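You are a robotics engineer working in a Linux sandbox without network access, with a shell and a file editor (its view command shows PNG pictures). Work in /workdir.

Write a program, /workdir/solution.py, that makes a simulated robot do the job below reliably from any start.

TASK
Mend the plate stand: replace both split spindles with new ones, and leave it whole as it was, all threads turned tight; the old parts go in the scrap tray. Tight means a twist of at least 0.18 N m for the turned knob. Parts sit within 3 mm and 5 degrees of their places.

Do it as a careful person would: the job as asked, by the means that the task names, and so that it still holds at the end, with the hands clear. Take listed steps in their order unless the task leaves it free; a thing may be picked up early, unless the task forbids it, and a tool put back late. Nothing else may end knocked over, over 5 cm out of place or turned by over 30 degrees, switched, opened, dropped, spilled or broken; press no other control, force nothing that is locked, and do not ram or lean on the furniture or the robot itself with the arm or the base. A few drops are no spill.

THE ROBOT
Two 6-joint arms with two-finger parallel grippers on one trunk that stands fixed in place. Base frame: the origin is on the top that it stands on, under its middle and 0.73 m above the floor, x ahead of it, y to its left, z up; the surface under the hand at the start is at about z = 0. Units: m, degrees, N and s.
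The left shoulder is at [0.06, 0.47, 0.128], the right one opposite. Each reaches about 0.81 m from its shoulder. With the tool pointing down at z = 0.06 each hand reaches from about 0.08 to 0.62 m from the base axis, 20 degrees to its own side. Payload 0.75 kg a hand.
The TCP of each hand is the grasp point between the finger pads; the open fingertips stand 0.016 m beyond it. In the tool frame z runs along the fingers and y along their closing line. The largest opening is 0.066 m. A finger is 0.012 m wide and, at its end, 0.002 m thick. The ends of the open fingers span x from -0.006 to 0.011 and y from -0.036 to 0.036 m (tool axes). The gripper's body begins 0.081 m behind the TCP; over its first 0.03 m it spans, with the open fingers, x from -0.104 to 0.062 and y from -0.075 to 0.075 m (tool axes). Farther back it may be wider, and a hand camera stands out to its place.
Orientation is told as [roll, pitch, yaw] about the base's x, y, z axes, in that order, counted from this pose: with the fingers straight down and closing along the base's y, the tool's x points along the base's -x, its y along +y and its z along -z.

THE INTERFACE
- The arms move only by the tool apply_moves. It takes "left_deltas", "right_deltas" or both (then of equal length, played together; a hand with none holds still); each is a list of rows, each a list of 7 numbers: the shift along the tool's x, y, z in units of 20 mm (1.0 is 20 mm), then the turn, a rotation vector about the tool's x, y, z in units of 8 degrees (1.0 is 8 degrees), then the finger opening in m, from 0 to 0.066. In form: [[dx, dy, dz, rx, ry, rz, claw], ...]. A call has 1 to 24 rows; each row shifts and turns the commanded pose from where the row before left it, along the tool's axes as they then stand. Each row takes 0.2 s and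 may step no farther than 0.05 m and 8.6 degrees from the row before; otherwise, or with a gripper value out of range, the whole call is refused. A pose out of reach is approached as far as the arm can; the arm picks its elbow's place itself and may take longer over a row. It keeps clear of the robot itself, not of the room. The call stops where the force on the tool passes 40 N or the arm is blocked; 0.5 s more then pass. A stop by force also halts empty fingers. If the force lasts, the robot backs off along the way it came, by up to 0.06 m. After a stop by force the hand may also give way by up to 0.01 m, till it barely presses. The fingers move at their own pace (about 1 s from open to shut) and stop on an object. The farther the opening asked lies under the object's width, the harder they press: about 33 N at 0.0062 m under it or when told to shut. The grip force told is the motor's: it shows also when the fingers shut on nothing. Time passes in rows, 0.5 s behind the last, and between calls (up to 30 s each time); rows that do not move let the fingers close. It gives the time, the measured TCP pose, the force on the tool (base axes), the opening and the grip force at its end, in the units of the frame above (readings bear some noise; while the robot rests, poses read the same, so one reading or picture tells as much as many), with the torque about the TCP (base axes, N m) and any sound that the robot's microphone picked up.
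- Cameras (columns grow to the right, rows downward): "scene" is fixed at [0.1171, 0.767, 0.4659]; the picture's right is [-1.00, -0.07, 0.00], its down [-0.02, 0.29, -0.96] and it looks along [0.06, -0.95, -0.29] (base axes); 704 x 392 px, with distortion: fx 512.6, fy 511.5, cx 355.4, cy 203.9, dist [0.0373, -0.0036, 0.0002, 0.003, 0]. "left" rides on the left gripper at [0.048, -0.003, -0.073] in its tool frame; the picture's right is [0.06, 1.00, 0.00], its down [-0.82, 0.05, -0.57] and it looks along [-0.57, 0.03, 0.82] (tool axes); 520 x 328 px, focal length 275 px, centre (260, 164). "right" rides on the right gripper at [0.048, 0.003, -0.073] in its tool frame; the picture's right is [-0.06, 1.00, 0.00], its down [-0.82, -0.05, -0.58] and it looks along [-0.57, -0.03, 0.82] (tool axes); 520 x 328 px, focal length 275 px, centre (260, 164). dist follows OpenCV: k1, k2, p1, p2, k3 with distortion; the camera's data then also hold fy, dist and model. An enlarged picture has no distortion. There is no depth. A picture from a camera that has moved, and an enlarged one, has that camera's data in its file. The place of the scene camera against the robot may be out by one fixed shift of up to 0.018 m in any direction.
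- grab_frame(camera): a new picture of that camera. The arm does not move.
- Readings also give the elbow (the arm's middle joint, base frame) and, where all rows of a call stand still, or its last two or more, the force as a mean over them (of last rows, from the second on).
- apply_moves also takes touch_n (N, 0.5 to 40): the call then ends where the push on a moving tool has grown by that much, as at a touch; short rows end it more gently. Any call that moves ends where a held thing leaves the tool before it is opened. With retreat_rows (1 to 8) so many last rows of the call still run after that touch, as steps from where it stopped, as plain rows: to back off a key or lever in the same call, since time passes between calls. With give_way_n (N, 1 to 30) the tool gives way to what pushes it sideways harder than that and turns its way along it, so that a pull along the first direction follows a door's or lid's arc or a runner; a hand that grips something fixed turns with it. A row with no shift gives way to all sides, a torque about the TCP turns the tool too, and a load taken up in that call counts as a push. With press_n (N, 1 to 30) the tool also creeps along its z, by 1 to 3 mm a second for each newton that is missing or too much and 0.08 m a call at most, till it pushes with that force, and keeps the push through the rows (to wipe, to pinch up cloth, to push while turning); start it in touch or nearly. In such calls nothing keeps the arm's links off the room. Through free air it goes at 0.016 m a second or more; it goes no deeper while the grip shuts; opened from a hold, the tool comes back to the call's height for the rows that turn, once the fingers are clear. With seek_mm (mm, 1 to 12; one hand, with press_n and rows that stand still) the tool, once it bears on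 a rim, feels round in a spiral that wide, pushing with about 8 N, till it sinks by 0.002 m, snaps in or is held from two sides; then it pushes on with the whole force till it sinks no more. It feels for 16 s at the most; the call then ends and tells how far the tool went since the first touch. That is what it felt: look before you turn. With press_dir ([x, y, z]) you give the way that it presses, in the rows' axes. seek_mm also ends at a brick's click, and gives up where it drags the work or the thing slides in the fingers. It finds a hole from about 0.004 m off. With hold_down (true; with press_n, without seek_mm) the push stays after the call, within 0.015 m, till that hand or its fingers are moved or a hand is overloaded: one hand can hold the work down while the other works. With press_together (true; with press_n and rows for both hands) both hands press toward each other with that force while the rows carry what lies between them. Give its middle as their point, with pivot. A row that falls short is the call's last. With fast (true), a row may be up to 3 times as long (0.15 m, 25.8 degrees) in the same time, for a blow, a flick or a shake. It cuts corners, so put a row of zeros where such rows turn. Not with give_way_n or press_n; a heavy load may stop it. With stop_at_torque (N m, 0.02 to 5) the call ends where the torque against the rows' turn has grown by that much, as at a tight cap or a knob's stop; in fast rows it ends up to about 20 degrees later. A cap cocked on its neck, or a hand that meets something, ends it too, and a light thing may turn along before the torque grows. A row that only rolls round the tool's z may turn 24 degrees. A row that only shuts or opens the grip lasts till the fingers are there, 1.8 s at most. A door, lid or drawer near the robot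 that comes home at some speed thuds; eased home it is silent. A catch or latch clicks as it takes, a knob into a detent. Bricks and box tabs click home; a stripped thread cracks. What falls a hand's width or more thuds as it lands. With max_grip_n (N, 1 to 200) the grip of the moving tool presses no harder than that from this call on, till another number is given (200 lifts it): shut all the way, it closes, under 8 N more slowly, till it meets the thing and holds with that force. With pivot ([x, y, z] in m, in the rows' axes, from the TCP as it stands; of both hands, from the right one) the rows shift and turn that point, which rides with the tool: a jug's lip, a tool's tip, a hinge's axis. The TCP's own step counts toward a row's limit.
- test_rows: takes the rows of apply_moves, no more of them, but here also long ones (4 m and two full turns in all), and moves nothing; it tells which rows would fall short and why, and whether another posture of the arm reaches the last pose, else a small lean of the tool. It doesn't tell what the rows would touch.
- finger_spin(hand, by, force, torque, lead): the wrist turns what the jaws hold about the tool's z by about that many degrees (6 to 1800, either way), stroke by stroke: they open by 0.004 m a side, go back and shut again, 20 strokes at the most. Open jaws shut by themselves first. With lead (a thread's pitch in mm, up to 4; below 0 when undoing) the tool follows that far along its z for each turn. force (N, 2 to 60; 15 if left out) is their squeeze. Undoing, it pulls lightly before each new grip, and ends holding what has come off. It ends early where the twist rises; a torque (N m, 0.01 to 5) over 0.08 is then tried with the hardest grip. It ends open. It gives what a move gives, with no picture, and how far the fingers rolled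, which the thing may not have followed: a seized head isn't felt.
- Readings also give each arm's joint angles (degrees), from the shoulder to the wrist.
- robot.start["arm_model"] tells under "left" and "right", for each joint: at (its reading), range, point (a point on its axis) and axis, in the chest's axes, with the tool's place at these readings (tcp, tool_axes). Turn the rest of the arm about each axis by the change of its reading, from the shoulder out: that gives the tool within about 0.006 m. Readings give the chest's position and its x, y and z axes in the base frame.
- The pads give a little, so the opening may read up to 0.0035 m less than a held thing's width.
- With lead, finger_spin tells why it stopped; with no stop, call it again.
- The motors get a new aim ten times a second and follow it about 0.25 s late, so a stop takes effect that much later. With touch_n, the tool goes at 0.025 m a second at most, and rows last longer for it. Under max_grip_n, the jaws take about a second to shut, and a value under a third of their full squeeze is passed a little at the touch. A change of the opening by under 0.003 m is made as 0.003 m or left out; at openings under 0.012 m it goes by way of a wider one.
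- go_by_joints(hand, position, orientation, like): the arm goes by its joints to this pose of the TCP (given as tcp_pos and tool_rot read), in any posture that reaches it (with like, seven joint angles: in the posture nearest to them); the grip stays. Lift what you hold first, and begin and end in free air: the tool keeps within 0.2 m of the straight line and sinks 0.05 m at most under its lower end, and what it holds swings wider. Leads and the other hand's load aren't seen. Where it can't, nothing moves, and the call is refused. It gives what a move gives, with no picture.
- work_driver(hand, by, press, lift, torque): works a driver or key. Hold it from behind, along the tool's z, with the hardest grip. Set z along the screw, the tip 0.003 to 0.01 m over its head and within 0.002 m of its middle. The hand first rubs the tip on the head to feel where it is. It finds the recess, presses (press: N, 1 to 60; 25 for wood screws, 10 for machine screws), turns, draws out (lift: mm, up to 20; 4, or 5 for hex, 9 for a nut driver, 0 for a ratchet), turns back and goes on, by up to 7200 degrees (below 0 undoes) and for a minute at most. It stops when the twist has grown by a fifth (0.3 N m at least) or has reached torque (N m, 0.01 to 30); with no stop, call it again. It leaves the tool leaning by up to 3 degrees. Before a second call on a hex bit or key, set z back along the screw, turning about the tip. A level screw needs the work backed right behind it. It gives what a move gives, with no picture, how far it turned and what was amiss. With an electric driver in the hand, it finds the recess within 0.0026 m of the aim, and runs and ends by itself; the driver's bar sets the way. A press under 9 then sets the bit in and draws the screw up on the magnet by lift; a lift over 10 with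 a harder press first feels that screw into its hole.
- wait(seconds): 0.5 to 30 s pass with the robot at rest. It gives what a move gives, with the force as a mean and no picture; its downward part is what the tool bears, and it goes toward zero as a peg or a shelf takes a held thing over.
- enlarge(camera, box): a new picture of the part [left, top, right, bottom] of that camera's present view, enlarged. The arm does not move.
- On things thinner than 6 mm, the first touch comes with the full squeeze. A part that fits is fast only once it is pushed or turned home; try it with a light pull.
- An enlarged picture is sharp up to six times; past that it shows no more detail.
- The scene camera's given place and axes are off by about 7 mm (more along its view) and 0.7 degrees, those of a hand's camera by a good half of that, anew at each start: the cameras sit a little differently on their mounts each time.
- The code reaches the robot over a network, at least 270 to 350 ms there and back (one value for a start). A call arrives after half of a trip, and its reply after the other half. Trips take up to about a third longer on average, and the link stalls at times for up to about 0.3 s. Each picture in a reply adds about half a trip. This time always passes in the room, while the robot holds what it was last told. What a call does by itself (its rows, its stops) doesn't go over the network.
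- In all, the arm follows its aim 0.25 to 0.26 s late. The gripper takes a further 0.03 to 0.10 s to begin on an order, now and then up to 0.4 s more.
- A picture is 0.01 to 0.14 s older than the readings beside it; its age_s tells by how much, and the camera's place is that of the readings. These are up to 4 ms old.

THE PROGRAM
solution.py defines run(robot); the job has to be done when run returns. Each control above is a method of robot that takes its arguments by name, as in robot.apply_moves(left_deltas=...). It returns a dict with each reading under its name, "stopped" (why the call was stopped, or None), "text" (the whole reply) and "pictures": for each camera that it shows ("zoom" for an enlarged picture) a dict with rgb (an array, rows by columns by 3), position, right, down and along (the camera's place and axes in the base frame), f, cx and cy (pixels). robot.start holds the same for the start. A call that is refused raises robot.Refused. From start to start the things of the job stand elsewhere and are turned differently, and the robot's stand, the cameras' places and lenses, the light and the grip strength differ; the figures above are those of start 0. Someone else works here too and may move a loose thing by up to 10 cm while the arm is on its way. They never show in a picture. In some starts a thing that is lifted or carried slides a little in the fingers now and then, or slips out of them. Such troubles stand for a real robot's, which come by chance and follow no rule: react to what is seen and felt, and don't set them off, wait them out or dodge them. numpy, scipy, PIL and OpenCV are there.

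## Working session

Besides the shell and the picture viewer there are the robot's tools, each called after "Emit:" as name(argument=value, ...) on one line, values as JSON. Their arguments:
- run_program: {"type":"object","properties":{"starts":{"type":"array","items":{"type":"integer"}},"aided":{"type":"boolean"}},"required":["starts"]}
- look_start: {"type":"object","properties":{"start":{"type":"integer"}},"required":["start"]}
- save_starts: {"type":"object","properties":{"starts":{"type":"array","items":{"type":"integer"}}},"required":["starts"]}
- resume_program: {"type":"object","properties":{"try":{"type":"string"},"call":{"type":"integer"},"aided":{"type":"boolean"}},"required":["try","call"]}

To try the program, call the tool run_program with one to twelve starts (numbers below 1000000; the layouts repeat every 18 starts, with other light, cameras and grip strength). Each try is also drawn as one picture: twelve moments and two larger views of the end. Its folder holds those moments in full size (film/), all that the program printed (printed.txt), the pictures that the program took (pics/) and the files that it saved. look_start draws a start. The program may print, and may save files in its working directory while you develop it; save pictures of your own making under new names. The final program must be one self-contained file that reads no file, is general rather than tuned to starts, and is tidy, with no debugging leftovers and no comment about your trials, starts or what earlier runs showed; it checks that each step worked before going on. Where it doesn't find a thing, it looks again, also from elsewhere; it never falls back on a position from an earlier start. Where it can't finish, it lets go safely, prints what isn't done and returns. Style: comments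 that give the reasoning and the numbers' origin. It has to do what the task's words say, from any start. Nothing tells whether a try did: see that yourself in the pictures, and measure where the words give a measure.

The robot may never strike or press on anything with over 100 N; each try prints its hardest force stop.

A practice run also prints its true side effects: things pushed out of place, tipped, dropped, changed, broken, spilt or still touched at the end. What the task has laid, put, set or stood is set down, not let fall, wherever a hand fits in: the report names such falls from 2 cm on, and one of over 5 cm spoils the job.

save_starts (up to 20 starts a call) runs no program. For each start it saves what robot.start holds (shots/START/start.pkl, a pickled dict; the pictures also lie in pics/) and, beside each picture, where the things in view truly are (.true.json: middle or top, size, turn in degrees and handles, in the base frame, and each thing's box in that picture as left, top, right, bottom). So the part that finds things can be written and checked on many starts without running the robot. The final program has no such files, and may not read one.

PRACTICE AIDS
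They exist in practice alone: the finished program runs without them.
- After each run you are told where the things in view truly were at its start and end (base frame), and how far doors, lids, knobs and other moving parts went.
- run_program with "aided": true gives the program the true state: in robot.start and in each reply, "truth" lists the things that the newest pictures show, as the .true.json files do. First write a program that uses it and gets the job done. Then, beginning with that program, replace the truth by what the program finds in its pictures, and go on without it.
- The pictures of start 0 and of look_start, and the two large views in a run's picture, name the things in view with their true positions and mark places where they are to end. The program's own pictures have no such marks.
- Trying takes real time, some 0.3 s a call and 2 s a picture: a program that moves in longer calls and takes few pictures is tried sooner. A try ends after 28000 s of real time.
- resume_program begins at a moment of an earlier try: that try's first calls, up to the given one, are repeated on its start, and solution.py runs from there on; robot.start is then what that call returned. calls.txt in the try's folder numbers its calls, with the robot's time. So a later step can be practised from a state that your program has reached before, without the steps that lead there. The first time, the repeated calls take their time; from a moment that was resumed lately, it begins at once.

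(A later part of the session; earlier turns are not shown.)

```bash
cd /workdir/dev/src; cat _head.txt a_geometry.py b_filter.py c_shapes.py
```

```text
"""Mend the plate stand: unscrew its two knobs, lift the top rail off, lay the two split spindles in the
scrap tray, put the new ones in, put the rail back and screw the knobs on tight.

All things are found in the pictures by their shapes and colours, and are followed from picture to picture
by one filter that also learns the errors of the arms and cameras. One hand works while the other lends its
camera for a view from the side. Each step checks its outcome and can be begun again after a mishap.
"""
import contextlib
import functools
import itertools

import cv2
import numpy as np
from scipy.spatial.transform import Rotation

MM, DEG = 0.001, np.pi / 180
X, Y, Z = np.eye(3)


class Trouble(Exception):
    """A step did not work. It is tried again a few times, from a new look at things."""


class Slipped(Trouble):
    """What a hand held has left its fingers."""


# ---------------------------------------------------------------- geometry
# Poses are 4 x 4 matrices. Most functions take stacks of them, so that many can be weighed at once.

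def turn(axis, angle):
    """Rotation about coordinate axis 0, 1 or 2."""
    c, s = np.cos(angle), np.sin(angle)
    R = np.zeros(np.shape(angle) + (3, 3))
    i, j = (axis + 1) % 3, (axis + 2) % 3
    R[..., axis, axis] = 1
    R[..., i, i] = R[..., j, j] = c
    R[..., j, i], R[..., i, j] = s, -s
    return R


def rot(vector):
    return cv2.Rodrigues(np.array(vector, float))[0]


def rotvec(R):
    return Rotation.from_matrix(R).as_rotvec()


def pose(p=(0, 0, 0), R=np.eye(3)):
    T = np.zeros(np.broadcast_shapes(np.shape(p)[:-1], R.shape[:-2]) + (4, 4))
    T[..., :3, :3], T[..., :3, 3], T[..., 3, 3] = R, p, 1
    return T


def flat(x, y, yaw, z=0):
    return pose(np.stack(np.broadcast_arrays(x, y, z), -1), turn(2, yaw))


def inv(T):
    return np.linalg.inv(T)


def apply(T, points):
    return np.asarray(points) @ T[:3, :3].T + T[:3, 3]


def raised(T, height):
    return pose(height * Z) @ T


def unit(v):
    return v / (np.linalg.norm(v, axis=-1, keepdims=True) + 1e-12)


def heading(v):
    return np.arctan2(v[..., 1], v[..., 0])


def yaw_of(T):
    """How a thing is turned on the table. Whichever way it rests, its y axis tells."""
    return heading(T[:3, 1]) - np.pi / 2


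def spins(T, count=48):
    """Poses of a round thing, each turned about its own axis in equal steps."""
    return (T[..., None, :, :] @ flat(0, 0, np.arange(count) * 2 * np.pi / count)).reshape(-1, 4, 4)


def angle(a, b):
    return np.arccos(np.clip((unit(a) * unit(b)).sum(-1), -1, 1))


def apart(A, B):
    """Distance and angle between two poses."""
    return np.linalg.norm(A[:3, 3] - B[:3, 3]), np.linalg.norm(rotvec(A[:3, :3].T @ B[:3, :3]))


def between(A, B, t):
    R = A[:3, :3] @ rot(t * rotvec(A[:3, :3].T @ B[:3, :3]))
    return pose((1 - t) * A[:3, 3] + t * B[:3, 3], R)


def adjoint(T):
    """Maps a small shift and turn in the frame T to one about the world's origin."""
    R = T[:3, :3]
    return np.block([[R, np.cross(T[:3, 3], R.T).T], [np.zeros((3, 3)), R]])


def spread(shift, tilt):
    """Six standard deviations from mm and degrees, each one number or three."""
    return np.r_[np.broadcast_to(shift, 3) * MM, np.broadcast_to(tilt, 3) * DEG]


DOWN = np.diag([-1., 1, -1])        # the tool's axes at roll, pitch and yaw 0


def tool_pose(p, yaw, tilt=0, roll=0):
    """The fingers point down, and by `tilt` towards the heading `yaw`."""
    return pose(p, turn(2, yaw) @ turn(1, -tilt) @ turn(0, roll) @ DOWN)


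# -------------------------------------------------------------- kinematics
# Link sizes as robot.start["arm_model"] gives them. The upper arm is cranked.
UPPER, FORE, HAND, CRANK = 0.30594, 0.3, 0.1997, 11.31 * DEG


def chain(q):
    """Elbow, wrist and the link rotations in the shoulder's frame."""
    q = np.moveaxis(np.asarray(q), -1, 0)
    A = turn(2, q[0])
    elbow = (A @ turn(1, q[1] + CRANK))[..., 2] * UPPER
    B = A @ turn(1, q[1] + q[2])
    C = B @ turn(2, q[3]) @ turn(1, q[4])
    return elbow, elbow + B[..., 2] * FORE, A, B, C @ turn(2, q[5]), C


def forward(q):
    _, wrist, _, _, D, _ = chain(q)
    return pose(wrist + D[..., 2] * HAND, D)


def inverse(T, beyond=np.nan):
    """The elbow-up joint angles for a tool pose in the shoulder's frame. Where the wrist would be too
    far from the shoulder, it is taken to be `beyond` away; by default the angles are NaN then."""
    w = T[..., :3, 3] - T[..., :3, 2] * HAND
    d = np.linalg.norm(w, axis=-1)
    d = np.where((0.05 < d) & (d < UPPER + FORE), d, beyond)
    swing, lean = heading(w), angle(w, Z)
    upper = lean - np.arccos((UPPER**2 + d * d - FORE**2) / (2 * UPPER * d)) - CRANK
    fore = lean + np.arccos((FORE**2 + d * d - UPPER**2) / (2 * FORE * d))
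    M = turn(1, -fore) @ turn(2, -swing) @ T[..., :3, :3]
    return np.stack([swing, upper, fore - upper, heading(M[..., 2]), np.arccos(np.clip(M[..., 2, 2], -1, 1)),
                     np.arctan2(M[..., 2, 1], -M[..., 2, 0])], -1)


def joint_axes(q):
    """Each joint's axis and a point on it."""
    elbow, wrist, A, B, D, C = chain(q)
    return (np.array([Z, A[:, 1], A[:, 1], B[:, 2], C[:, 1], D[:, 2]]),
            np.array([0 * Z, 0 * Z, elbow, wrist, wrist, wrist]))


def weight_torque(q):
    """Torque of the links' weight on each joint; rough masses do, as the give is estimated."""
    axes, points = joint_axes(q)
    hand = points[3] + chain(q)[4] @ [-0.015, 0, 0.07]
    torque = np.zeros(6)
    for last, mass, at in ((1, 0.8, points[2] / 2), (2, 0.6, (points[2] + points[3]) / 2), (5, 0.9, hand)):
        torque[:last + 1] += (axes * np.cross(at - points, -9.81 * mass * Z)).sum(1)[:last + 1]
    return torque


# -------------------------------------------------------------- estimation
# The readings are millimetres and degrees off, and the tenons need better than a millimetre.
# So one Kalman filter holds the errors of both arms and all cameras together with the poses
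# of all things, and every picture refines all of them. Its z = 0 is the table top.

class Filter:
    SIZE = 160

    def __init__(self):
        self.P = np.zeros((self.SIZE, self.SIZE))
        self.frames, self.used = [], 0

    def claim(self, frame, sigma):
        k = slice(self.used, self.used + len(sigma))
        self.used = k.stop
        self.P[k, k] = np.diag(sigma**2)
        self.frames.append(frame)
        return k

    def root(self):
        """S with S S' = P: errors are S z with z of unit spread."""
        value, vector = np.linalg.eigh(self.P)
        keep = value > 1e-14
        return vector[:, keep] * np.sqrt(value[keep])

    def correct(self, dx):
        for frame in self.frames:
            frame.correct(dx[frame.k])

    def save(self):
        return self.P.copy(), [(f.parent, f.local.copy()) for f in self.frames]

    def restore(self, saved):
        self.P = saved[0].copy()
        for frame, (parent, local) in zip(self.frames, saved[1]):
            frame.parent, frame.local = parent, local.copy()


class Frame:
    """An uncertain pose `local` in its parent frame (None is the table)."""

    def __init__(self, filter_, parent, local, sigma):
        self.filter, self.parent, self.local = filter_, parent, local
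        self.k = filter_.claim(self, sigma)

    @property
    def T(self):
        return self.local if self.parent is None else self.parent.T @ self.local

    @property
    def p(self):
        return self.T[:3, 3]

    def jacobian(self):
        """How the frame moves in the world with each of the filter's errors."""
        A = np.zeros((6, Filter.SIZE)) if self.parent is None else self.parent.jacobian()
        A[:, self.k] += adjoint(self.T)
        return A

    def correct(self, dx):
        self.local = self.local @ pose(dx[:3], rot(dx[3:]))

    def loosen(self, sigma, about=None):
        """It may have moved by so much, along and about the table's axes or those of the world pose `about`."""
        A = adjoint(inv(self.T) @ (pose(self.p) if about is None else about))
        self.filter.P[self.k, self.k] += A * sigma**2 @ A.T

    def doubt(self, point):
        """The covariance of where a point on this frame lies in the world."""
        A = self.jacobian()
        J = A[:3] + np.cross(A[3:].T, point).T
        return J @ self.filter.P @ J.T

    def put(self, parent, local, sigma):
        """Forget what was known of this pose and start from a new one."""
        self.parent, self.local = parent, local
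        self.filter.P[self.k, :] = self.filter.P[:, self.k] = 0
        self.loosen(sigma)

    def attach(self, parent, twin=np.eye(4)):
        """Ride on another frame from now on, with all that is known kept. A symmetric thing may be
        counted in another of its equal poses, its `twin`."""
        T, A = self.T @ twin, self.jacobian()
        if parent is not None:
            A = A - parent.jacobian()
        M = np.eye(Filter.SIZE)
        M[self.k] = adjoint(inv(T)) @ A
        self.filter.P = M @ self.filter.P @ M.T
        self.parent, self.local = parent, T if parent is None else inv(parent.T) @ T


class Joints(Frame):
    """An arm's chain. `local` holds each joint's zero error, and its give in rad per N m."""

    def __init__(self, filter_, shoulder):
        sigma = np.array([2, 2, 2, 2, 2, 2, 0, 0.4, 0.4, 1, 1, 0]) * DEG
        super().__init__(filter_, shoulder, np.zeros(12), sigma)
        self.q = np.zeros(6)

    def true(self, q):
        return q + self.local[:6] + self.local[6:] * weight_torque(q)

    def reading(self, q_true):
        q = q_true - self.local[:6]
        for _ in range(2):
            q = q + q_true - self.true(q)
        return q

    @property
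    def T(self):
        return self.parent.T @ forward(self.true(self.q))

    def jacobian(self):
        axes, points = joint_axes(self.true(self.q))
        J = adjoint(self.parent.T) @ np.vstack([np.cross(points, axes).T, axes.T])
        A = self.parent.jacobian()
        A[:, self.k] += np.hstack([J, J * weight_torque(self.q)])
        return A

    def correct(self, dx):
        self.local = self.local + dx


# ------------------------------------------------------------------ shapes

# Colours as log(red / green), log(green / blue) and log(brightness), each less that of the table in
# the same picture, so that light and colour cast drop out. Means and spreads, measured in pictures.
TABLE, WOOD, DARK, PALE, RED, PAPER = range(6)
PAINTS = np.array([[(0, 0, -0.08), (0.03, 0.03, 0.28)], [(0.21, 0.15, -0.38), (0.06, 0.06, 0.38)],
                   [(0, -0.07, -0.95), (0.06, 0.08, 0.35)], [(-0.055, -0.095, 0.27), (0.025, 0.03, 0.17)],
                   [(0.65, -0.17, -0.75), (0.17, 0.06, 0.4)], [(-0.14, -0.2, 0.25), (0.04, 0.045, 0.3)],
                   [(0, -0.1, -0.4), (0.3, 0.3, 1)]], np.float32)           # the last is anything else


class Thing(Frame):
    """A rigid thing of boxes (two corners) and lathe-turned parts (x, y, profile of r and z), in mm.
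    If `edged` boxes are given, only their edges are looked for. It lies on the table in one of its `rests`."""

    def __init__(self, filter_, name, boxes=(), lathes=(), edged=None, rests=(np.eye(4),), paint=WOOD):
        super().__init__(filter_, None, np.eye(4), np.zeros(6))
        self.name, self.rests, self.paint = name, np.array(rests), paint
        self.placed = False             # whether there is a pose for it at all
        self.fallen = False
        self.lost = None                # while its pose is in doubt: the centre, reach and swing of the search
        self.boxes = np.array(boxes, float).reshape(-1, 2, 3) * MM
        self.lathes = [(np.array([x, y]) * MM, np.array(p, float) * MM) for x, y, p in lathes]
        hulls = [[[*(o - p[:, 0].max()), p[0, 1]], [*(o + p[:, 0].max()), p[-1, 1]]] for o, p in self.lathes]
        self.hulls = np.concatenate([self.boxes, np.reshape(hulls, (-1, 2, 3))])
        self.lo, self.hi = self.hulls[:, 0].min(0), self.hulls[:, 1].max(0)
        self.thin = np.median(self.hi - self.lo) < 0.015
        self.edged = self.boxes if edged is None else np.array(edged) * MM
        # Points well inside the thing: from any side, the picture has its paint there.
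        rng = np.random.default_rng(0)
        self.core = np.vstack([a + (b - a) * rng.uniform(0.1, 0.9, (int(np.sort(b - a)[1:].prod()**0.3 * 125), 3)) for a, b in self.edged]
                              + [[(*o, z) for z in np.arange(p[0, 1] + 0.008, p[-1, 1] - 0.006, 0.012)] for o, p in self.lathes])

    def lay(self, rest):
        """Take in that it lies on the table in that rest: its height and two tilts are known from that."""
        T, filter_ = self.T @ inv(rest), self.filter
        H = (adjoint(pose(-T[:3, 3])) @ self.jacobian())[2:5]
        gain = filter_.P @ H.T @ inv(H @ filter_.P @ H.T + 1e-9 * np.eye(3))
        filter_.correct(gain @ np.r_[-T[2, 3], np.cross(T[:3, 2], Z)[:2]])
        filter_.P = filter_.P - gain @ H @ filter_.P
        T = self.T @ inv(rest)
        self.local = flat(*T[:2, 3], yaw_of(T)) @ rest

    @property
    def middle(self):
        return apply(self.T, (self.lo + self.hi) / 2)

    def corners(self):
        return np.array(list(itertools.product(*zip(self.lo, self.hi))))

    def marks(self):
        """Its boxes' corners and its axes' ends in the world: the same set for poses that look the same."""
        return apply(self.T, [p for box in self.boxes for p in itertools.product(*box.T)]
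                     + [(*o, z) for o, profile in self.lathes for z in profile[[0, -1], 1]])

    def outline(self, eye, step):
        """Points on the edges that face `eye`, `step` rad apart, and their tangents, in the thing's frame."""
        ends = []
        for box, a, i, j in itertools.product(self.edged, range(3), (0, 1), (0, 1)):
            u, v = (a + 1) % 3, (a + 2) % 3
            if (eye[u] > box[i, u]) == i or (eye[v] > box[j, v]) == j:
                ends.append(box.copy()[None])
                ends[-1][..., u], ends[-1][..., v] = box[i, u], box[j, v]
        for o, profile in self.lathes:
            def on(k, a):
                r, z = profile[k, 0], profile[k, 1]
                return np.stack(np.broadcast_arrays(o[0] + r * np.cos(a + phi), o[1] + r * np.sin(a + phi), z), -1)

            rho, phi = np.hypot(*(eye[:2] - o)) + 1e-9, heading(eye[:2] - o)
            (r, z), (dr, dz) = profile[:-1].T, np.diff(profile, axis=0).T
            limit = dz * r + dr * (eye[2] - z)              # a cone shows where dz rho cos(a) passes this
            k = np.flatnonzero(abs(limit) < dz * rho)[:, None]
            ends += [on(k + [0, 1], side * np.arccos(limit[k] / dz[k] / rho)) for side in (-1, 1)]
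            shows = np.outer(dz * rho, np.cos((np.arange(48) + 0.5) * np.pi / 24)) > limit[:, None]
            k, a = np.nonzero((shows[1:] != shows[:-1]) & (dr[:-1] * dz[1:] > dz[:-1] * dr[1:])[:, None])
            ends.append(on(k[:, None] + 1, (a[:, None] + [0, 1]) * np.pi / 24))         # the convex rims
        a, b = np.concatenate(ends).swapaxes(0, 1)
        sweep = np.r_[0, np.cumsum(angle(a - eye, b - eye))]
        t, k = np.modf(np.interp(np.arange(step / 2, sweep[-1], step), sweep, np.arange(len(sweep))))
        k = k.astype(int)
        return a[k] + t[:, None] * (b - a)[k], unit(b - a)[k]

    def hides(self, eye, points, grow=-0.3 * MM):
        """Which of the points (own frame) the thing covers as seen from `eye`."""
        d = points - eye
        d[abs(d) < 1e-9] = 1e-9
        hidden = np.zeros(len(d), bool)

        def crosses(box, rays):
            t0, t1 = (box[0] - grow - eye) / rays, (box[1] + grow - eye) / rays
            enter, leave = np.minimum(t0, t1).max(1), np.maximum(t0, t1).min(1)
            return (enter < leave) & (enter < 1) & (leave > 0)

        for box in self.boxes:
            hidden |= crosses(box, d)
        for (o, profile), hull in zip(self.lathes, self.hulls[len(self.boxes):]):
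            near = np.flatnonzero(crosses(hull, d))
            e, rays = eye[:2] - o, d[near]
            levels = np.linspace(profile[0, 1] + 2e-4, profile[-1, 1] - 2e-4, 24)
            closest = -(rays[:, :2] @ e) / (rays[:, :2]**2).sum(1)
            t = np.clip(np.column_stack([closest, (levels - eye[2]) / rays[:, 2:]]), 0, 1)
            r = np.interp(eye[2] + t * rays[:, 2:], profile[:, 1], profile[:, 0], -1, -1)
            hidden[near] |= (np.hypot(e[0] + t * rays[:, :1], e[1] + t * rays[:, 1:2]) < r + grow).any(1)
        return hidden

    def distance(self, points, solid=False):
        """Distance of world points from the thing or, if `solid`, from the box around it; below zero inside."""
        p = apply(inv(self.T), points)[..., None, :]
        if solid:
            out = np.maximum(self.lo - p, p - self.hi)[..., 0, :]
            return np.linalg.norm(np.maximum(out, 0), axis=-1) + np.minimum(out.max(-1), 0)
        out, n = np.maximum(self.hulls[:, 0] - p, p - self.hulls[:, 1]), len(self.boxes)
        low, high = self.hulls[n:, 0, :2], self.hulls[n:, 1, :2]        # turned parts count as cylinders
        out[..., n:, 0] = np.linalg.norm(p[..., :2] - (low + high) / 2, axis=-1) - (high - low)[:, 0] / 2
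        out[..., n:, 1] = -1
        return (np.linalg.norm(np.maximum(out, 0), axis=-1) + np.minimum(out.max(-1), 0)).min(-1)

    def balls(self):
        """A row of balls (x, y, z, r) that stands for a slim thing when it is carried."""
        size = self.hi - self.lo
        r, axis = np.sort(size)[1] / 2, np.eye(3)[size.argmax()]
        steps = np.linspace(-1, 1, int(size.max() / r / 1.5) + 1) * (size.max() / 2 - r)
        return np.column_stack([(self.lo + self.hi) / 2 + np.outer(steps, axis), np.full(len(steps), r)])

    def footprint(self):
        """Points of the box around the thing that cover the table under it, as it usually rests."""
        counts = np.where(abs(self.rests[0][2, :3]) > 0.7, 1, (self.hi - self.lo) // 0.03 + 2).astype(int)
        return np.array(list(itertools.product(*map(np.linspace, self.lo, self.hi, counts))))


def lying(radius, middle, slope=0):
    """A round thing on its side, with the point `middle` mm up its axis over the origin."""
    return pose(np.array([-middle, 0, radius]) * MM, turn(1, np.pi / 2 - slope * DEG))


# Sizes in mm, measured from close pictures. The stand's x runs along it, y from front to back.
ROW_Y, POST_X, HOLE_X = -45, (-118, 118), (-70.5, -23.5, 23.5, 70.5)
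SEAT_Z, BASE_Z, RAIL_Z, KNOB_Z, STUD_Z = 22, 36, 156, 176, 188
POST = [(0, 36), (10.5, 36), (10.5, 52), (8, 57), (10.3, 63), (8.3, 71), (10, 96), (8.3, 121), (10.3, 129), (8, 135),
        (10.5, 140), (10.5, 156), (0, 156)]
STUD = [(0, 156), (3, 156), (3, 188), (0, 188)]
DOWEL = [(0, 36), (5.5, 36), (5.5, 101), (0, 101)]
STAND = dict(
    boxes=[[(-140, -65, 12), (140, -25, 36)], [(-140, 25, 12), (140, 65, 36)], [(-126, -75, 0), (-102.5, 75, 12)],
           [(102.5, -75, 0), (126, 75, 12)], [(-135, 33.4, 101), (135, 57, 115)]],
    lathes=[(x, ROW_Y, part) for x in POST_X for part in (POST, STUD)]
    + [(x, 45, DOWEL) for x in (-117.5, *HOLE_X, 117.5)])
RAIL = dict(boxes=[[(-135, -13, 0), (135, 13, 20)]])
KNOB = dict(lathes=[(0, 0, [(0, 0), (11, 0), (11, 4), (8.5, 8), (14.5, 14), (14.5, 26.3), (8, 33), (0, 35)])],
            rests=[np.eye(4), lying(14.5, 17)])
HALF_SPINDLE = [(0, 0), (3, 0), (4, 1.5), (4, 14), (6.5, 14), (6.5, 22), (4.8, 26), (6.2, 31), (5, 37), (6.5, 64)]
SPINDLE = dict(lathes=[(0, 0, HALF_SPINDLE + [(r, 148 - z) for r, z in HALF_SPINDLE[::-1]])], rests=[lying(6.5, 74)])
BLOCK = dict(boxes=[[(-25, -50, 0), (25, 50, 22)]], paint=PALE)
SPARE_PLACES = (0, -26, 8), (0, 26, 8)
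TRAY = dict(boxes=[[(-40.5, -94, 0), (40.5, 94, 4)], [(-40.5, -94, 0), (-37, 94, 32)], [(37, -94, 0), (40.5, 94, 32)],
                   [(-40.5, -94, 0), (40.5, -90, 32)], [(-40.5, 90, 0), (40.5, 94, 32)]],
            edged=[[(-40.5, -94, 0), (40.5, 94, 32)]], paint=RED)
# The leaflet is a board that leans back by 30 degrees; the box behind its face covers its prop and foot.
LEAFLET = dict(boxes=[[(-210, 0, 0), (210, 170, 302)]], edged=[[(-210, 0, 0), (210, 1, 302)]],
               rests=[pose(4 * MM * Z, turn(0, -30 * DEG))], paint=PAPER)
```

```bash
cd /workdir/dev/src; cat d_vision.py
```

```text
# ------------------------------------------------------------------ vision

# A finger's outline in the tool's frame (mm; y counts from the pad), measured in the hand's own
# pictures: up the near outer edge, over the tip and down the far inner edge. Then its knuckle.
FINGER = np.array([(16.75, 19.15, -25), (8.16, 1.69, 16.61), (8.16, 0.08, 16.61), (-1.68, 0, 16.45),
                   (-15.55, 3.82, -22)])
KNUCKLE = np.array([(31, 4, -46), (31, 80, -46)])
MOUNT = spread(4, 0.3)                              # how far off a hand's camera sits on its mount
# Relative changes of red, green and blue become one of brightness and two of hue, so that the light
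# does not matter. The woods differ little in hue, so hue counts more.
TONES = np.array([(1 / 3, 3, 0), (1 / 3, -3, 2), (1 / 3, 0, -2)], np.float32)


def finger(points, gap, side):
    return (points * MM + [0, gap / 2, 0]) * [1, side, 1]


class View:
    """One picture, with the frame of the camera that took it."""

    def __init__(self, picture, camera):
        self.camera, self.rgb, self.f = camera, picture["rgb"], picture["f"]
        self.centre = np.array([picture["cx"], picture["cy"]]) - 0.5
        self.size = np.array(self.rgb.shape[1::-1])
        if "dist" in picture:
            def matrix(fy):
                return np.array([[self.f, 0, self.centre[0]], [0, fy, self.centre[1]], [0, 0, 1]])
            self.rgb = cv2.undistort(self.rgb, matrix(picture["fy"]), np.array(picture["dist"]), None, matrix(self.f))
        self.smooth = cv2.GaussianBlur(self.rgb.astype(np.float32), (0, 0), 0.7) + 12
        self.mask = np.zeros(self.rgb.shape[:2], np.uint8)      # the hand's own fingers
        self.balls = np.zeros((0, 4))                           # arms that may stand in the way
        self.T = camera.T

    def pixels(self, points):
        p = (np.asarray(points) - self.T[:3, 3]) @ self.T[:3, :3]
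        return p[..., :2] / np.maximum(p[..., 2:], 1e-3) * self.f + self.centre

    def rays(self, pixels):
        d = (np.asarray(pixels, float) - self.centre) / self.f
        return unit(np.concatenate([d, np.ones_like(d[..., :1])], -1) @ self.T[:3, :3].T)

    def mask_fingers(self, tool, gap):
        for side in (-1, 1):
            blade = self.pixels(apply(tool, finger(FINGER, gap, side)))
            knuckle = self.pixels(apply(tool, finger(KNUCKLE, gap, side)))
            far = blade[4] + 2 * (blade[4] - blade[3])
            for shape in ([*blade[:4], far], [blade[0], *knuckle, [knuckle[1, 0], far[1]], far]):
                cv2.fillPoly(self.mask, [np.clip(shape, -3e4, 3e4).astype(np.int32)], 1)
        self.mask = cv2.dilate(self.mask, np.ones((9, 9)))

    def inside(self, u, border=3):
        return (u > border).all(-1) & (u < self.size - 1 - border).all(-1)

    def visible(self, points, things):
        u = self.pixels(points)
        free = self.inside(u)
        free[free] = self.mask[u[free, 1].astype(int), u[free, 0].astype(int)] == 0
        eye = self.T[:3, 3]
        if len(self.balls):
            d, c = points[free] - eye, self.balls[:, :3] - eye
            t = np.clip(d @ c.T / (d * d).sum(1)[:, None], 0, 1)
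            free[free] = (np.linalg.norm(t[..., None] * d[:, None] - c, axis=2) > self.balls[:, 3]).all(1)
        for thing in things:
            back = inv(thing.T)
            free[free] = ~thing.hides(apply(back, eye), apply(back, points[free]))
        return free

    def edges(self, things, others, step=5):
        """Where the things' edges should show: world points, pixels, normals and the thing's number."""
        self.T, parts = self.camera.T, []
        for number, thing in enumerate(things):
            T = thing.T
            points, tangents = thing.outline(apply(inv(T), self.T[:3, 3]), step / self.f)
            parts.append(np.column_stack([apply(T, points), tangents @ T[:3, :3].T, np.full(len(points), number)]))
        parts = np.vstack(parts)
        parts = parts[self.visible(parts[:, :3], {*things, *others})]
        return self.project(parts[:, :3], parts[:, 3:6]) + (parts[:, 6].astype(int),)

    def project(self, points, tangents):
        u = self.pixels(points)
        return points, u, unit((self.pixels(points + 1e-4 * tangents) - u)[..., ::-1] * 1e4 * [1, -1])

    def steps_across(self, u, n, reach):
        """The steps in tone within `reach` pixels along the normals: offsets, strengths, tone changes."""
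        k, rgb = np.arange(-reach - 2, reach + 3), 0
        for aside in (-1.5, 0, 1.5):
            at = ((u + aside * n[:, ::-1] * [1, -1])[:, None] + k[:, None] * n[:, None]).astype(np.float32)
            rgb += cv2.remap(self.smooth, at[..., 0], at[..., 1], cv2.INTER_LINEAR, borderMode=cv2.BORDER_REPLICATE)
        slope, level = (rgb[:, 2:] - rgb[:, :-2]) / 2, rgb[:, 2:-2]
        changes = [s / level @ TONES for s in (slope[:, :-2], slope[:, 1:-1], slope[:, 2:])]
        a, b, c = np.linalg.norm(changes, axis=-1)
        offsets = k[2:-2] + np.clip(0.5 * (a - c) / np.minimum(a - 2 * b + c, -1e-9), -0.5, 0.5)
        return offsets, np.where((b >= a) & (b > c), b, 0), changes[1]

    def agreement(self, things, others):
        """The things' edge points that should show, and by how much better each lies on a step in the picture
        than 4 pixels beside one. The mean is 0.4 to 0.8 for a right pose, mostly under 0.25 for a wrong one."""
        points, u, n, _ = self.edges(things, others, step=3)
        if len(u) < 8:
            return points, np.zeros(len(u))
        offsets, strength, _ = self.steps_across(u, n, 6)
        strength = strength**2 / (strength**2 + 0.04**2)
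        left, on, right = ((strength * np.exp(-0.5 * (offsets - aside)**2)).max(1) for aside in (-4, 0, 4))
        return points, on - (left + right) / 2

    def sensitivity(self, points, n):
        """Pixels along the normal per small world shift and turn of the points."""
        R = self.T[:3, :3]
        p = (points - self.T[:3, 3]) @ R
        J = (np.column_stack([n, -(n * p[:, :2]).sum(1) / p[:, 2]]) * (self.f / p[:, 2:])) @ R.T
        return np.hstack([J, np.cross(points, J)])

    def edge_maps(self):
        """For eight directions, how much an edge that runs that way stands out near each pixel."""
        tones = np.log(self.smooth) @ TONES
        gx, gy = cv2.Sobel(tones, -1, 1, 0) / 8, cv2.Sobel(tones, -1, 0, 1) / 8
        total, maps = (gx**2 + gy**2).sum(2), []
        for a in np.arange(8) * np.pi / 8:
            share = ((gx * np.cos(a) + gy * np.sin(a))**2).sum(2) / (total + 1e-9)
            m = (share**3 * total / (total + 0.04**2)).astype(np.float32)
            m = cv2.GaussianBlur(cv2.dilate(m, np.ones((3, 3))), (0, 0), 1.5)
            m -= cv2.blur(m, (21, 21))
            m[self.mask > 0] = m[[0, -1]] = m[:, [0, -1]] = 0
            maps.append(m)
        return np.array(maps)

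    def colours(self, u):
        rgb = np.log(self.smooth[u[..., 1].astype(int), u[..., 0].astype(int)])
        return np.stack([rgb[..., 0] - rgb[..., 1], rgb[..., 1] - rgb[..., 2], rgb.mean(-1)], -1)

    def table_colour(self, things, otherwise):
        """The commonest colour where the table in front of the robot should show."""
        spots = np.mgrid[4:43, -40:41, 0:1].reshape(3, -1).T * 0.01
        colours = self.colours(self.pixels(spots[self.visible(spots, things)]) + 0.5)
        if len(colours) < 80:
            return otherwise
        some = colours[::len(colours) // 40]
        alike = np.linalg.norm(some[:, None, :2] - colours[:, :2], axis=2) < 0.05
        return np.median(colours[alike[alike.sum(1).argmax()]], 0)

    def paints(self, u):
        """For pixels, how likely each of the paints is."""
        off = (self.colours(u + 0.5) - self.table)[..., None, :] - PAINTS[:, 0]
        odds = np.exp(-0.5 * ((off / PAINTS[:, 1])**2).sum(-1)) / PAINTS[:, 1].prod(1) + 1e-9
        odds /= odds.sum(-1, keepdims=True)
        odds[..., PAPER] += 0.7 * (odds[..., WOOD] + odds[..., PALE])       # it bears drawings of the stand
        return odds

    def paints_on(self, thing, others):
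        """The paints on what shows of a thing. A spindle that lies down may have gloss or a crack along its
        top, so its flanks count as well."""
        points = apply(thing.T, thing.core)
        points = points[self.visible(points, set(others) - {thing})]
        aside = np.outer((0, -1, 1), np.cross(thing.T[:3, 2], Z)) * 3.5 * MM * thing.thin
        return self.paints(np.clip(self.pixels(points + aside[:, None]), 0, self.size - 1)).max(0)

    def support(self, u, n):
        """Sum of the edge maps over the last axis of pixels and normals."""
        way = np.round(np.arctan2(n[..., 1], n[..., 0]) * 8 / np.pi).astype(int) % 8
        u = np.clip(np.round(u), 0, self.size - 1).astype(int)
        return self.edge_maps[way, u[..., 1], u[..., 0]].sum(-1)


def match(offsets, strength, H, z, sigma):
    """Softly pair edge points with the steps in the picture and solve for the whitened errors `z`."""
    dz = np.zeros_like(z)
    for _ in range(5):
        fit = strength * np.exp(-0.5 * ((offsets - (H @ dz)[:, None]) / sigma)**2)
        total = fit.sum(1)
        target, weight = (fit * offsets).sum(1) / (total + 1e-9), total / (total + 0.15)
        # Neighbouring points on an edge err alike, so each counts as half a measurement.
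        weighted = H.T * weight * 0.5 / sigma**2
        information = weighted @ H + np.eye(len(z))
        dz = np.linalg.solve(information, weighted @ target - z)
    return dz, information, weight


def calibrate_camera(view, tool, gap, rng):
    """Find how a hand's camera sits on its mount from the outline of the dark fingers: first by trying
    many shifts, as the fingers' faces have shading edges too, then exactly.
    Returns how well the worst of their long edges shows, from 0 to 1."""
    def outline():
        view.T, parts = view.camera.T, []
        for number, (side, k) in enumerate(itertools.product((-1, 1), (0, 2, 3))):
            a, b = apply(tool.T, finger(FINGER[k:k + 2], gap, side))
            along = np.linspace(*{0: (0.3, 0.97, 20), 2: (0.2, 0.8, 5), 3: (0.03, 0.95, 24)}[k])
            parts.append((*view.project(a + np.outer(along, b - a), side * (a - b)), np.full(len(along), number)))
        parts = [np.concatenate(part) for part in zip(*parts)]
        return [part[view.inside(parts[1])] for part in parts]

    points, _, n, _ = outline()
    light, best = np.log(view.smooth.mean(2)), np.zeros((1, 3))
    for reach, aside in ((6 * MM, 5), (2 * MM, 3), (0.7 * MM, 2)):
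        shifts = best[rng.integers(len(best), size=4000)] + rng.normal(size=(4000, 3)) * reach
        u = view.pixels(points - shifts[:, None])
        outer, inner = (np.clip(np.round(u + side * aside * n), 0, view.size - 1).astype(int) for side in (1, -1))
        contrast = light[outer[..., 1], outer[..., 0]] - light[inner[..., 1], inner[..., 0]]
        best = shifts[np.argsort(-np.clip(contrast, -0.3, 0.7).mean(1))[:20]]
    view.camera.put(tool, inv(tool.T) @ pose(best[0]) @ view.T, MOUNT)
    filter_ = tool.filter
    S = filter_.root()
    z = np.zeros(S.shape[1])
    for reach, sigma in ((5, 2), (4, 1.2), (3, 0.7), (3, 0.6)):
        points, u, n, edge = outline()
        offsets, strength, slope = view.steps_across(u, n, reach)
        strength = np.where(slope[..., 0] > 0, strength, 0)**2
        H = view.sensitivity(points, n) @ (tool.jacobian() - view.camera.jacobian()) @ S
        dz, information, weight = match(offsets, strength / (strength + 0.1**2), H, z, sigma)
        z += dz
        filter_.correct(S @ dz)
    filter_.P = S @ np.linalg.solve(information, S.T)
    return min(weight[edge == number].mean() for number in (0, 2, 3, 5))


def align(view, things, others, S, rng):
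    """Where the filter is too unsure to pair edges one by one: draw likely errors, keep those under
    which the edges lie best on the picture's, and draw again around them."""
    points, u, n, owner = view.edges(things, others, step=7)
    if len(u) < 8:
        return np.zeros(S.shape[1])
    H, camera = np.zeros((len(u), 2, S.shape[1])), view.camera.jacobian()
    for number, thing in enumerate(things):
        mine, A = owner == number, (thing.jacobian() - camera) @ S
        for axis in (0, 1):
            H[mine, axis] = view.sensitivity(points[mine], np.tile(np.eye(2)[axis], (mine.sum(), 1))) @ A
    U, size, V = np.linalg.svd(H.reshape(2 * len(u), -1) / np.sqrt(len(u)), full_matrices=False)
    keep = size > 0.8                                   # the errors that move the edges by about a pixel
    if size[0] < 2:
        return np.zeros(S.shape[1])
    modes = (U * size)[:, keep].T * np.sqrt(len(u))
    best, reach = np.zeros((1, keep.sum())), np.full(keep.sum(), 1.3)
    for count in (6000, 2400, 1600, 1000, 600):
        draws = best[rng.integers(len(best), size=count)] + rng.normal(size=(count, keep.sum())) * reach
        draws = np.vstack([best, draws])
        score = np.concatenate([view.support(u + (d @ modes).reshape(len(d), -1, 2), n)
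                                for d in np.array_split(draws, 8)]) / len(u) - 0.002 * (draws**2).sum(1)
        best = draws[np.argsort(-score)[:count // 100]]
        reach = np.minimum(reach * 0.75, count / 1000 / size[keep])
    return V[keep].T @ best[0]


def fit_edges(view, things, others, rng):
    """Refine the filter until the things' edges lie on the picture's."""
    filter_ = view.camera.filter
    S = filter_.root()
    z = align(view, things, others, S, rng)
    filter_.correct(S @ z)
    for sigma in (3.5, 2.2, 1.4, 0.9, 0.9):
        points, u, n, owner = view.edges(things, others)
        if len(u) < 8:
            return
        offsets, strength, _ = view.steps_across(u, n, int(2.2 * sigma + 2))
        J, camera = view.sensitivity(points, n), view.camera.jacobian()
        H = np.zeros((len(u), len(z)))
        for number, thing in enumerate(things):
            H[owner == number] = J[owner == number] @ ((thing.jacobian() - camera) @ S)
        dz, information, _ = match(offsets, strength**2 / (strength**2 + 0.025**2), H, z, sigma)
        z += dz
        filter_.correct(S @ dz)
    filter_.P = S @ np.linalg.solve(information, S.T)
    view.T = view.camera.T


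def search(view, group, others, centre, reach, swing, rng):
    """The best few poses on the table for a thing and what stands on it, each with the way it rests:
    within `reach` of `centre` (x, y, yaw) and turned from that by no more than `swing`.
    They are judged by its paint, bare table around it, the edges that show from above, and by how much
    of the paint in the picture it accounts for. The table may seem too high or low to a camera."""
    thing, view.T = group[0], view.camera.T
    pixels = np.stack(np.meshgrid(*(np.arange(0, size, 2) for size in view.size)), -1).reshape(-1, 2)
    rays = view.rays(pixels)
    ground = view.T[:3, 3] + rays * view.T[2, 3] / np.maximum(-rays[:, 2:], 0.1)
    paints, shown = view.paints(pixels), view.visible(ground, others)
    # Walls look like paper and bright table like the block, so these two go by their wooden drawings and spindles.
    mass = (paints[:, WOOD if thing.paint in (PAPER, PALE) else thing.paint] > 0.8) * shown + 1e-9
    spots = rng.choice(pixels, 40, p=mass / mass.sum()).astype(np.float32)
    paints[~shown] = 0.25                                   # hidden: neither for nor against
    paints = paints.astype(np.float32).reshape((view.size[1] + 1) // 2, -1, len(PAINTS))
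    paints = cv2.GaussianBlur(cv2.dilate(paints, np.ones((2, 2))) if thing.thin else paints, (0, 0), 0.8)
    slop = np.sqrt(view.camera.doubt(np.array([*centre[:2], 0]))[2, 2])
    found = []
    for rest in thing.rests:
        core, rims = [], []
        for part in group:
            T = rest @ inv(thing.T) @ part.T
            core.append(np.column_stack([apply(T, part.core), np.full(len(part.core), part.paint)]))
            eye = apply(inv(T), Z)
            points, tangents = part.outline(eye, 0.005)
            rims.append(np.hstack([apply(T, points), apply(T, points + MM * tangents)])[~part.hides(eye, points)])
        core, rims = (rng.permutation(np.vstack(a))[:70] for a in (core, rims))
        corners = apply(rest, thing.corners())[:, :2]
        around = turn(2, np.arange(16) * np.pi / 8)[..., 0]
        around[:, :2] = corners.mean(0) + (np.ptp(corners, axis=0) / 2 + 0.012) * np.clip(around[:, :2] * 1.5, -1, 1)
        points = np.vstack([core[:, :3], around, rims[:, :3], rims[:, 3:]]).astype(np.float32)
        paint, n = np.r_[core[:, 3], [TABLE] * 16].astype(int), len(core)
        spacing = 0.008 + 0.05 * np.linalg.norm(np.ptp(core[:, :3], axis=0))

        def score(draws):
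            M = (inv(view.T) @ flat(*draws.T))[:, :3].astype(np.float32)
            p = points @ np.swapaxes(M[..., :3], 1, 2) + M[:, None, :, 3]
            scale = view.f / np.maximum(p[..., 2:], 1e-3)
            u = p[..., :2] * scale + view.centre.astype(np.float32)
            cell = np.clip(u[:, :n + 16], 0, view.size - 1).astype(int) // 2
            hits = paints[cell[..., 1], cell[..., 0], paint]
            inner, (on, beyond) = hits[:, :n].mean(1), np.split(u[:, n + 16:], 2, 1)
            if thing.paint == PAPER:                        # its face must be turned to the camera
                inner *= (unit(M[..., 3]) * M[..., 1]).sum(1) > 0.2
            total, fair = inner.copy(), inner > np.quantile(inner, 0.85 * (len(draws) > 1000))
            edges = view.support(on[fair], (beyond - on)[fair, :, ::-1] * [1, -1]) / len(rims)
            gaps = (spots**2).sum(1) - 2 * u[fair, :n] @ spots.T + (u[fair, :n]**2 - (spacing * scale[fair, :n])**2 / 2).sum(2)[..., None]
            total[fair] += 0.4 * hits[fair, n:].mean(1) + inner[fair] * 2.5 * edges + (gaps.min(1) < 0).mean(1)
            return total - 0.02 * (draws[:, 3] / slop)**2

        draws = rng.uniform(-1, 1, (int(8000 + 1.6e5 * reach**2), 4)) * [reach, reach, swing, slop] + [*centre, 0]
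        for step in (0.015, 0.01, 0.007, 0.004, 0.002, 0.001):
            scores = np.concatenate([score(d) for d in np.array_split(draws, len(draws) // 2000 + 3)])
            order, best = np.argsort(-scores)[:2000], []
            while len(order) and len(best) < 20:            # the best draw of each neighbourhood
                best.append(order[0])
                off = draws[order] - draws[order[0]]
                order = order[(np.hypot(*off[:, :2].T) > 0.025 + slop) | (np.cos(off[:, 2]) < 0.9)]
            best, scores = draws[best], scores[best]
            shifts = rng.normal(size=(2400 // len(best), *best.shape)) * step * [1, 1, 8, 0]
            sight = (best - [*view.T[:2, 3], 0, view.T[2, 3]]) * [1, 1, 0, 1] / view.T[2, 3]
            shifts += sight * rng.normal(size=(*shifts.shape[:2], 1)) * min(slop, 2 * step)
            draws = np.vstack([best, *(best + shifts)])
        found += [(s, flat(*draw) @ rest, rest) for s, draw in zip(scores, best)]
    return [f[1:] for f in sorted(found, key=lambda f: -f[0])[:3]]
```

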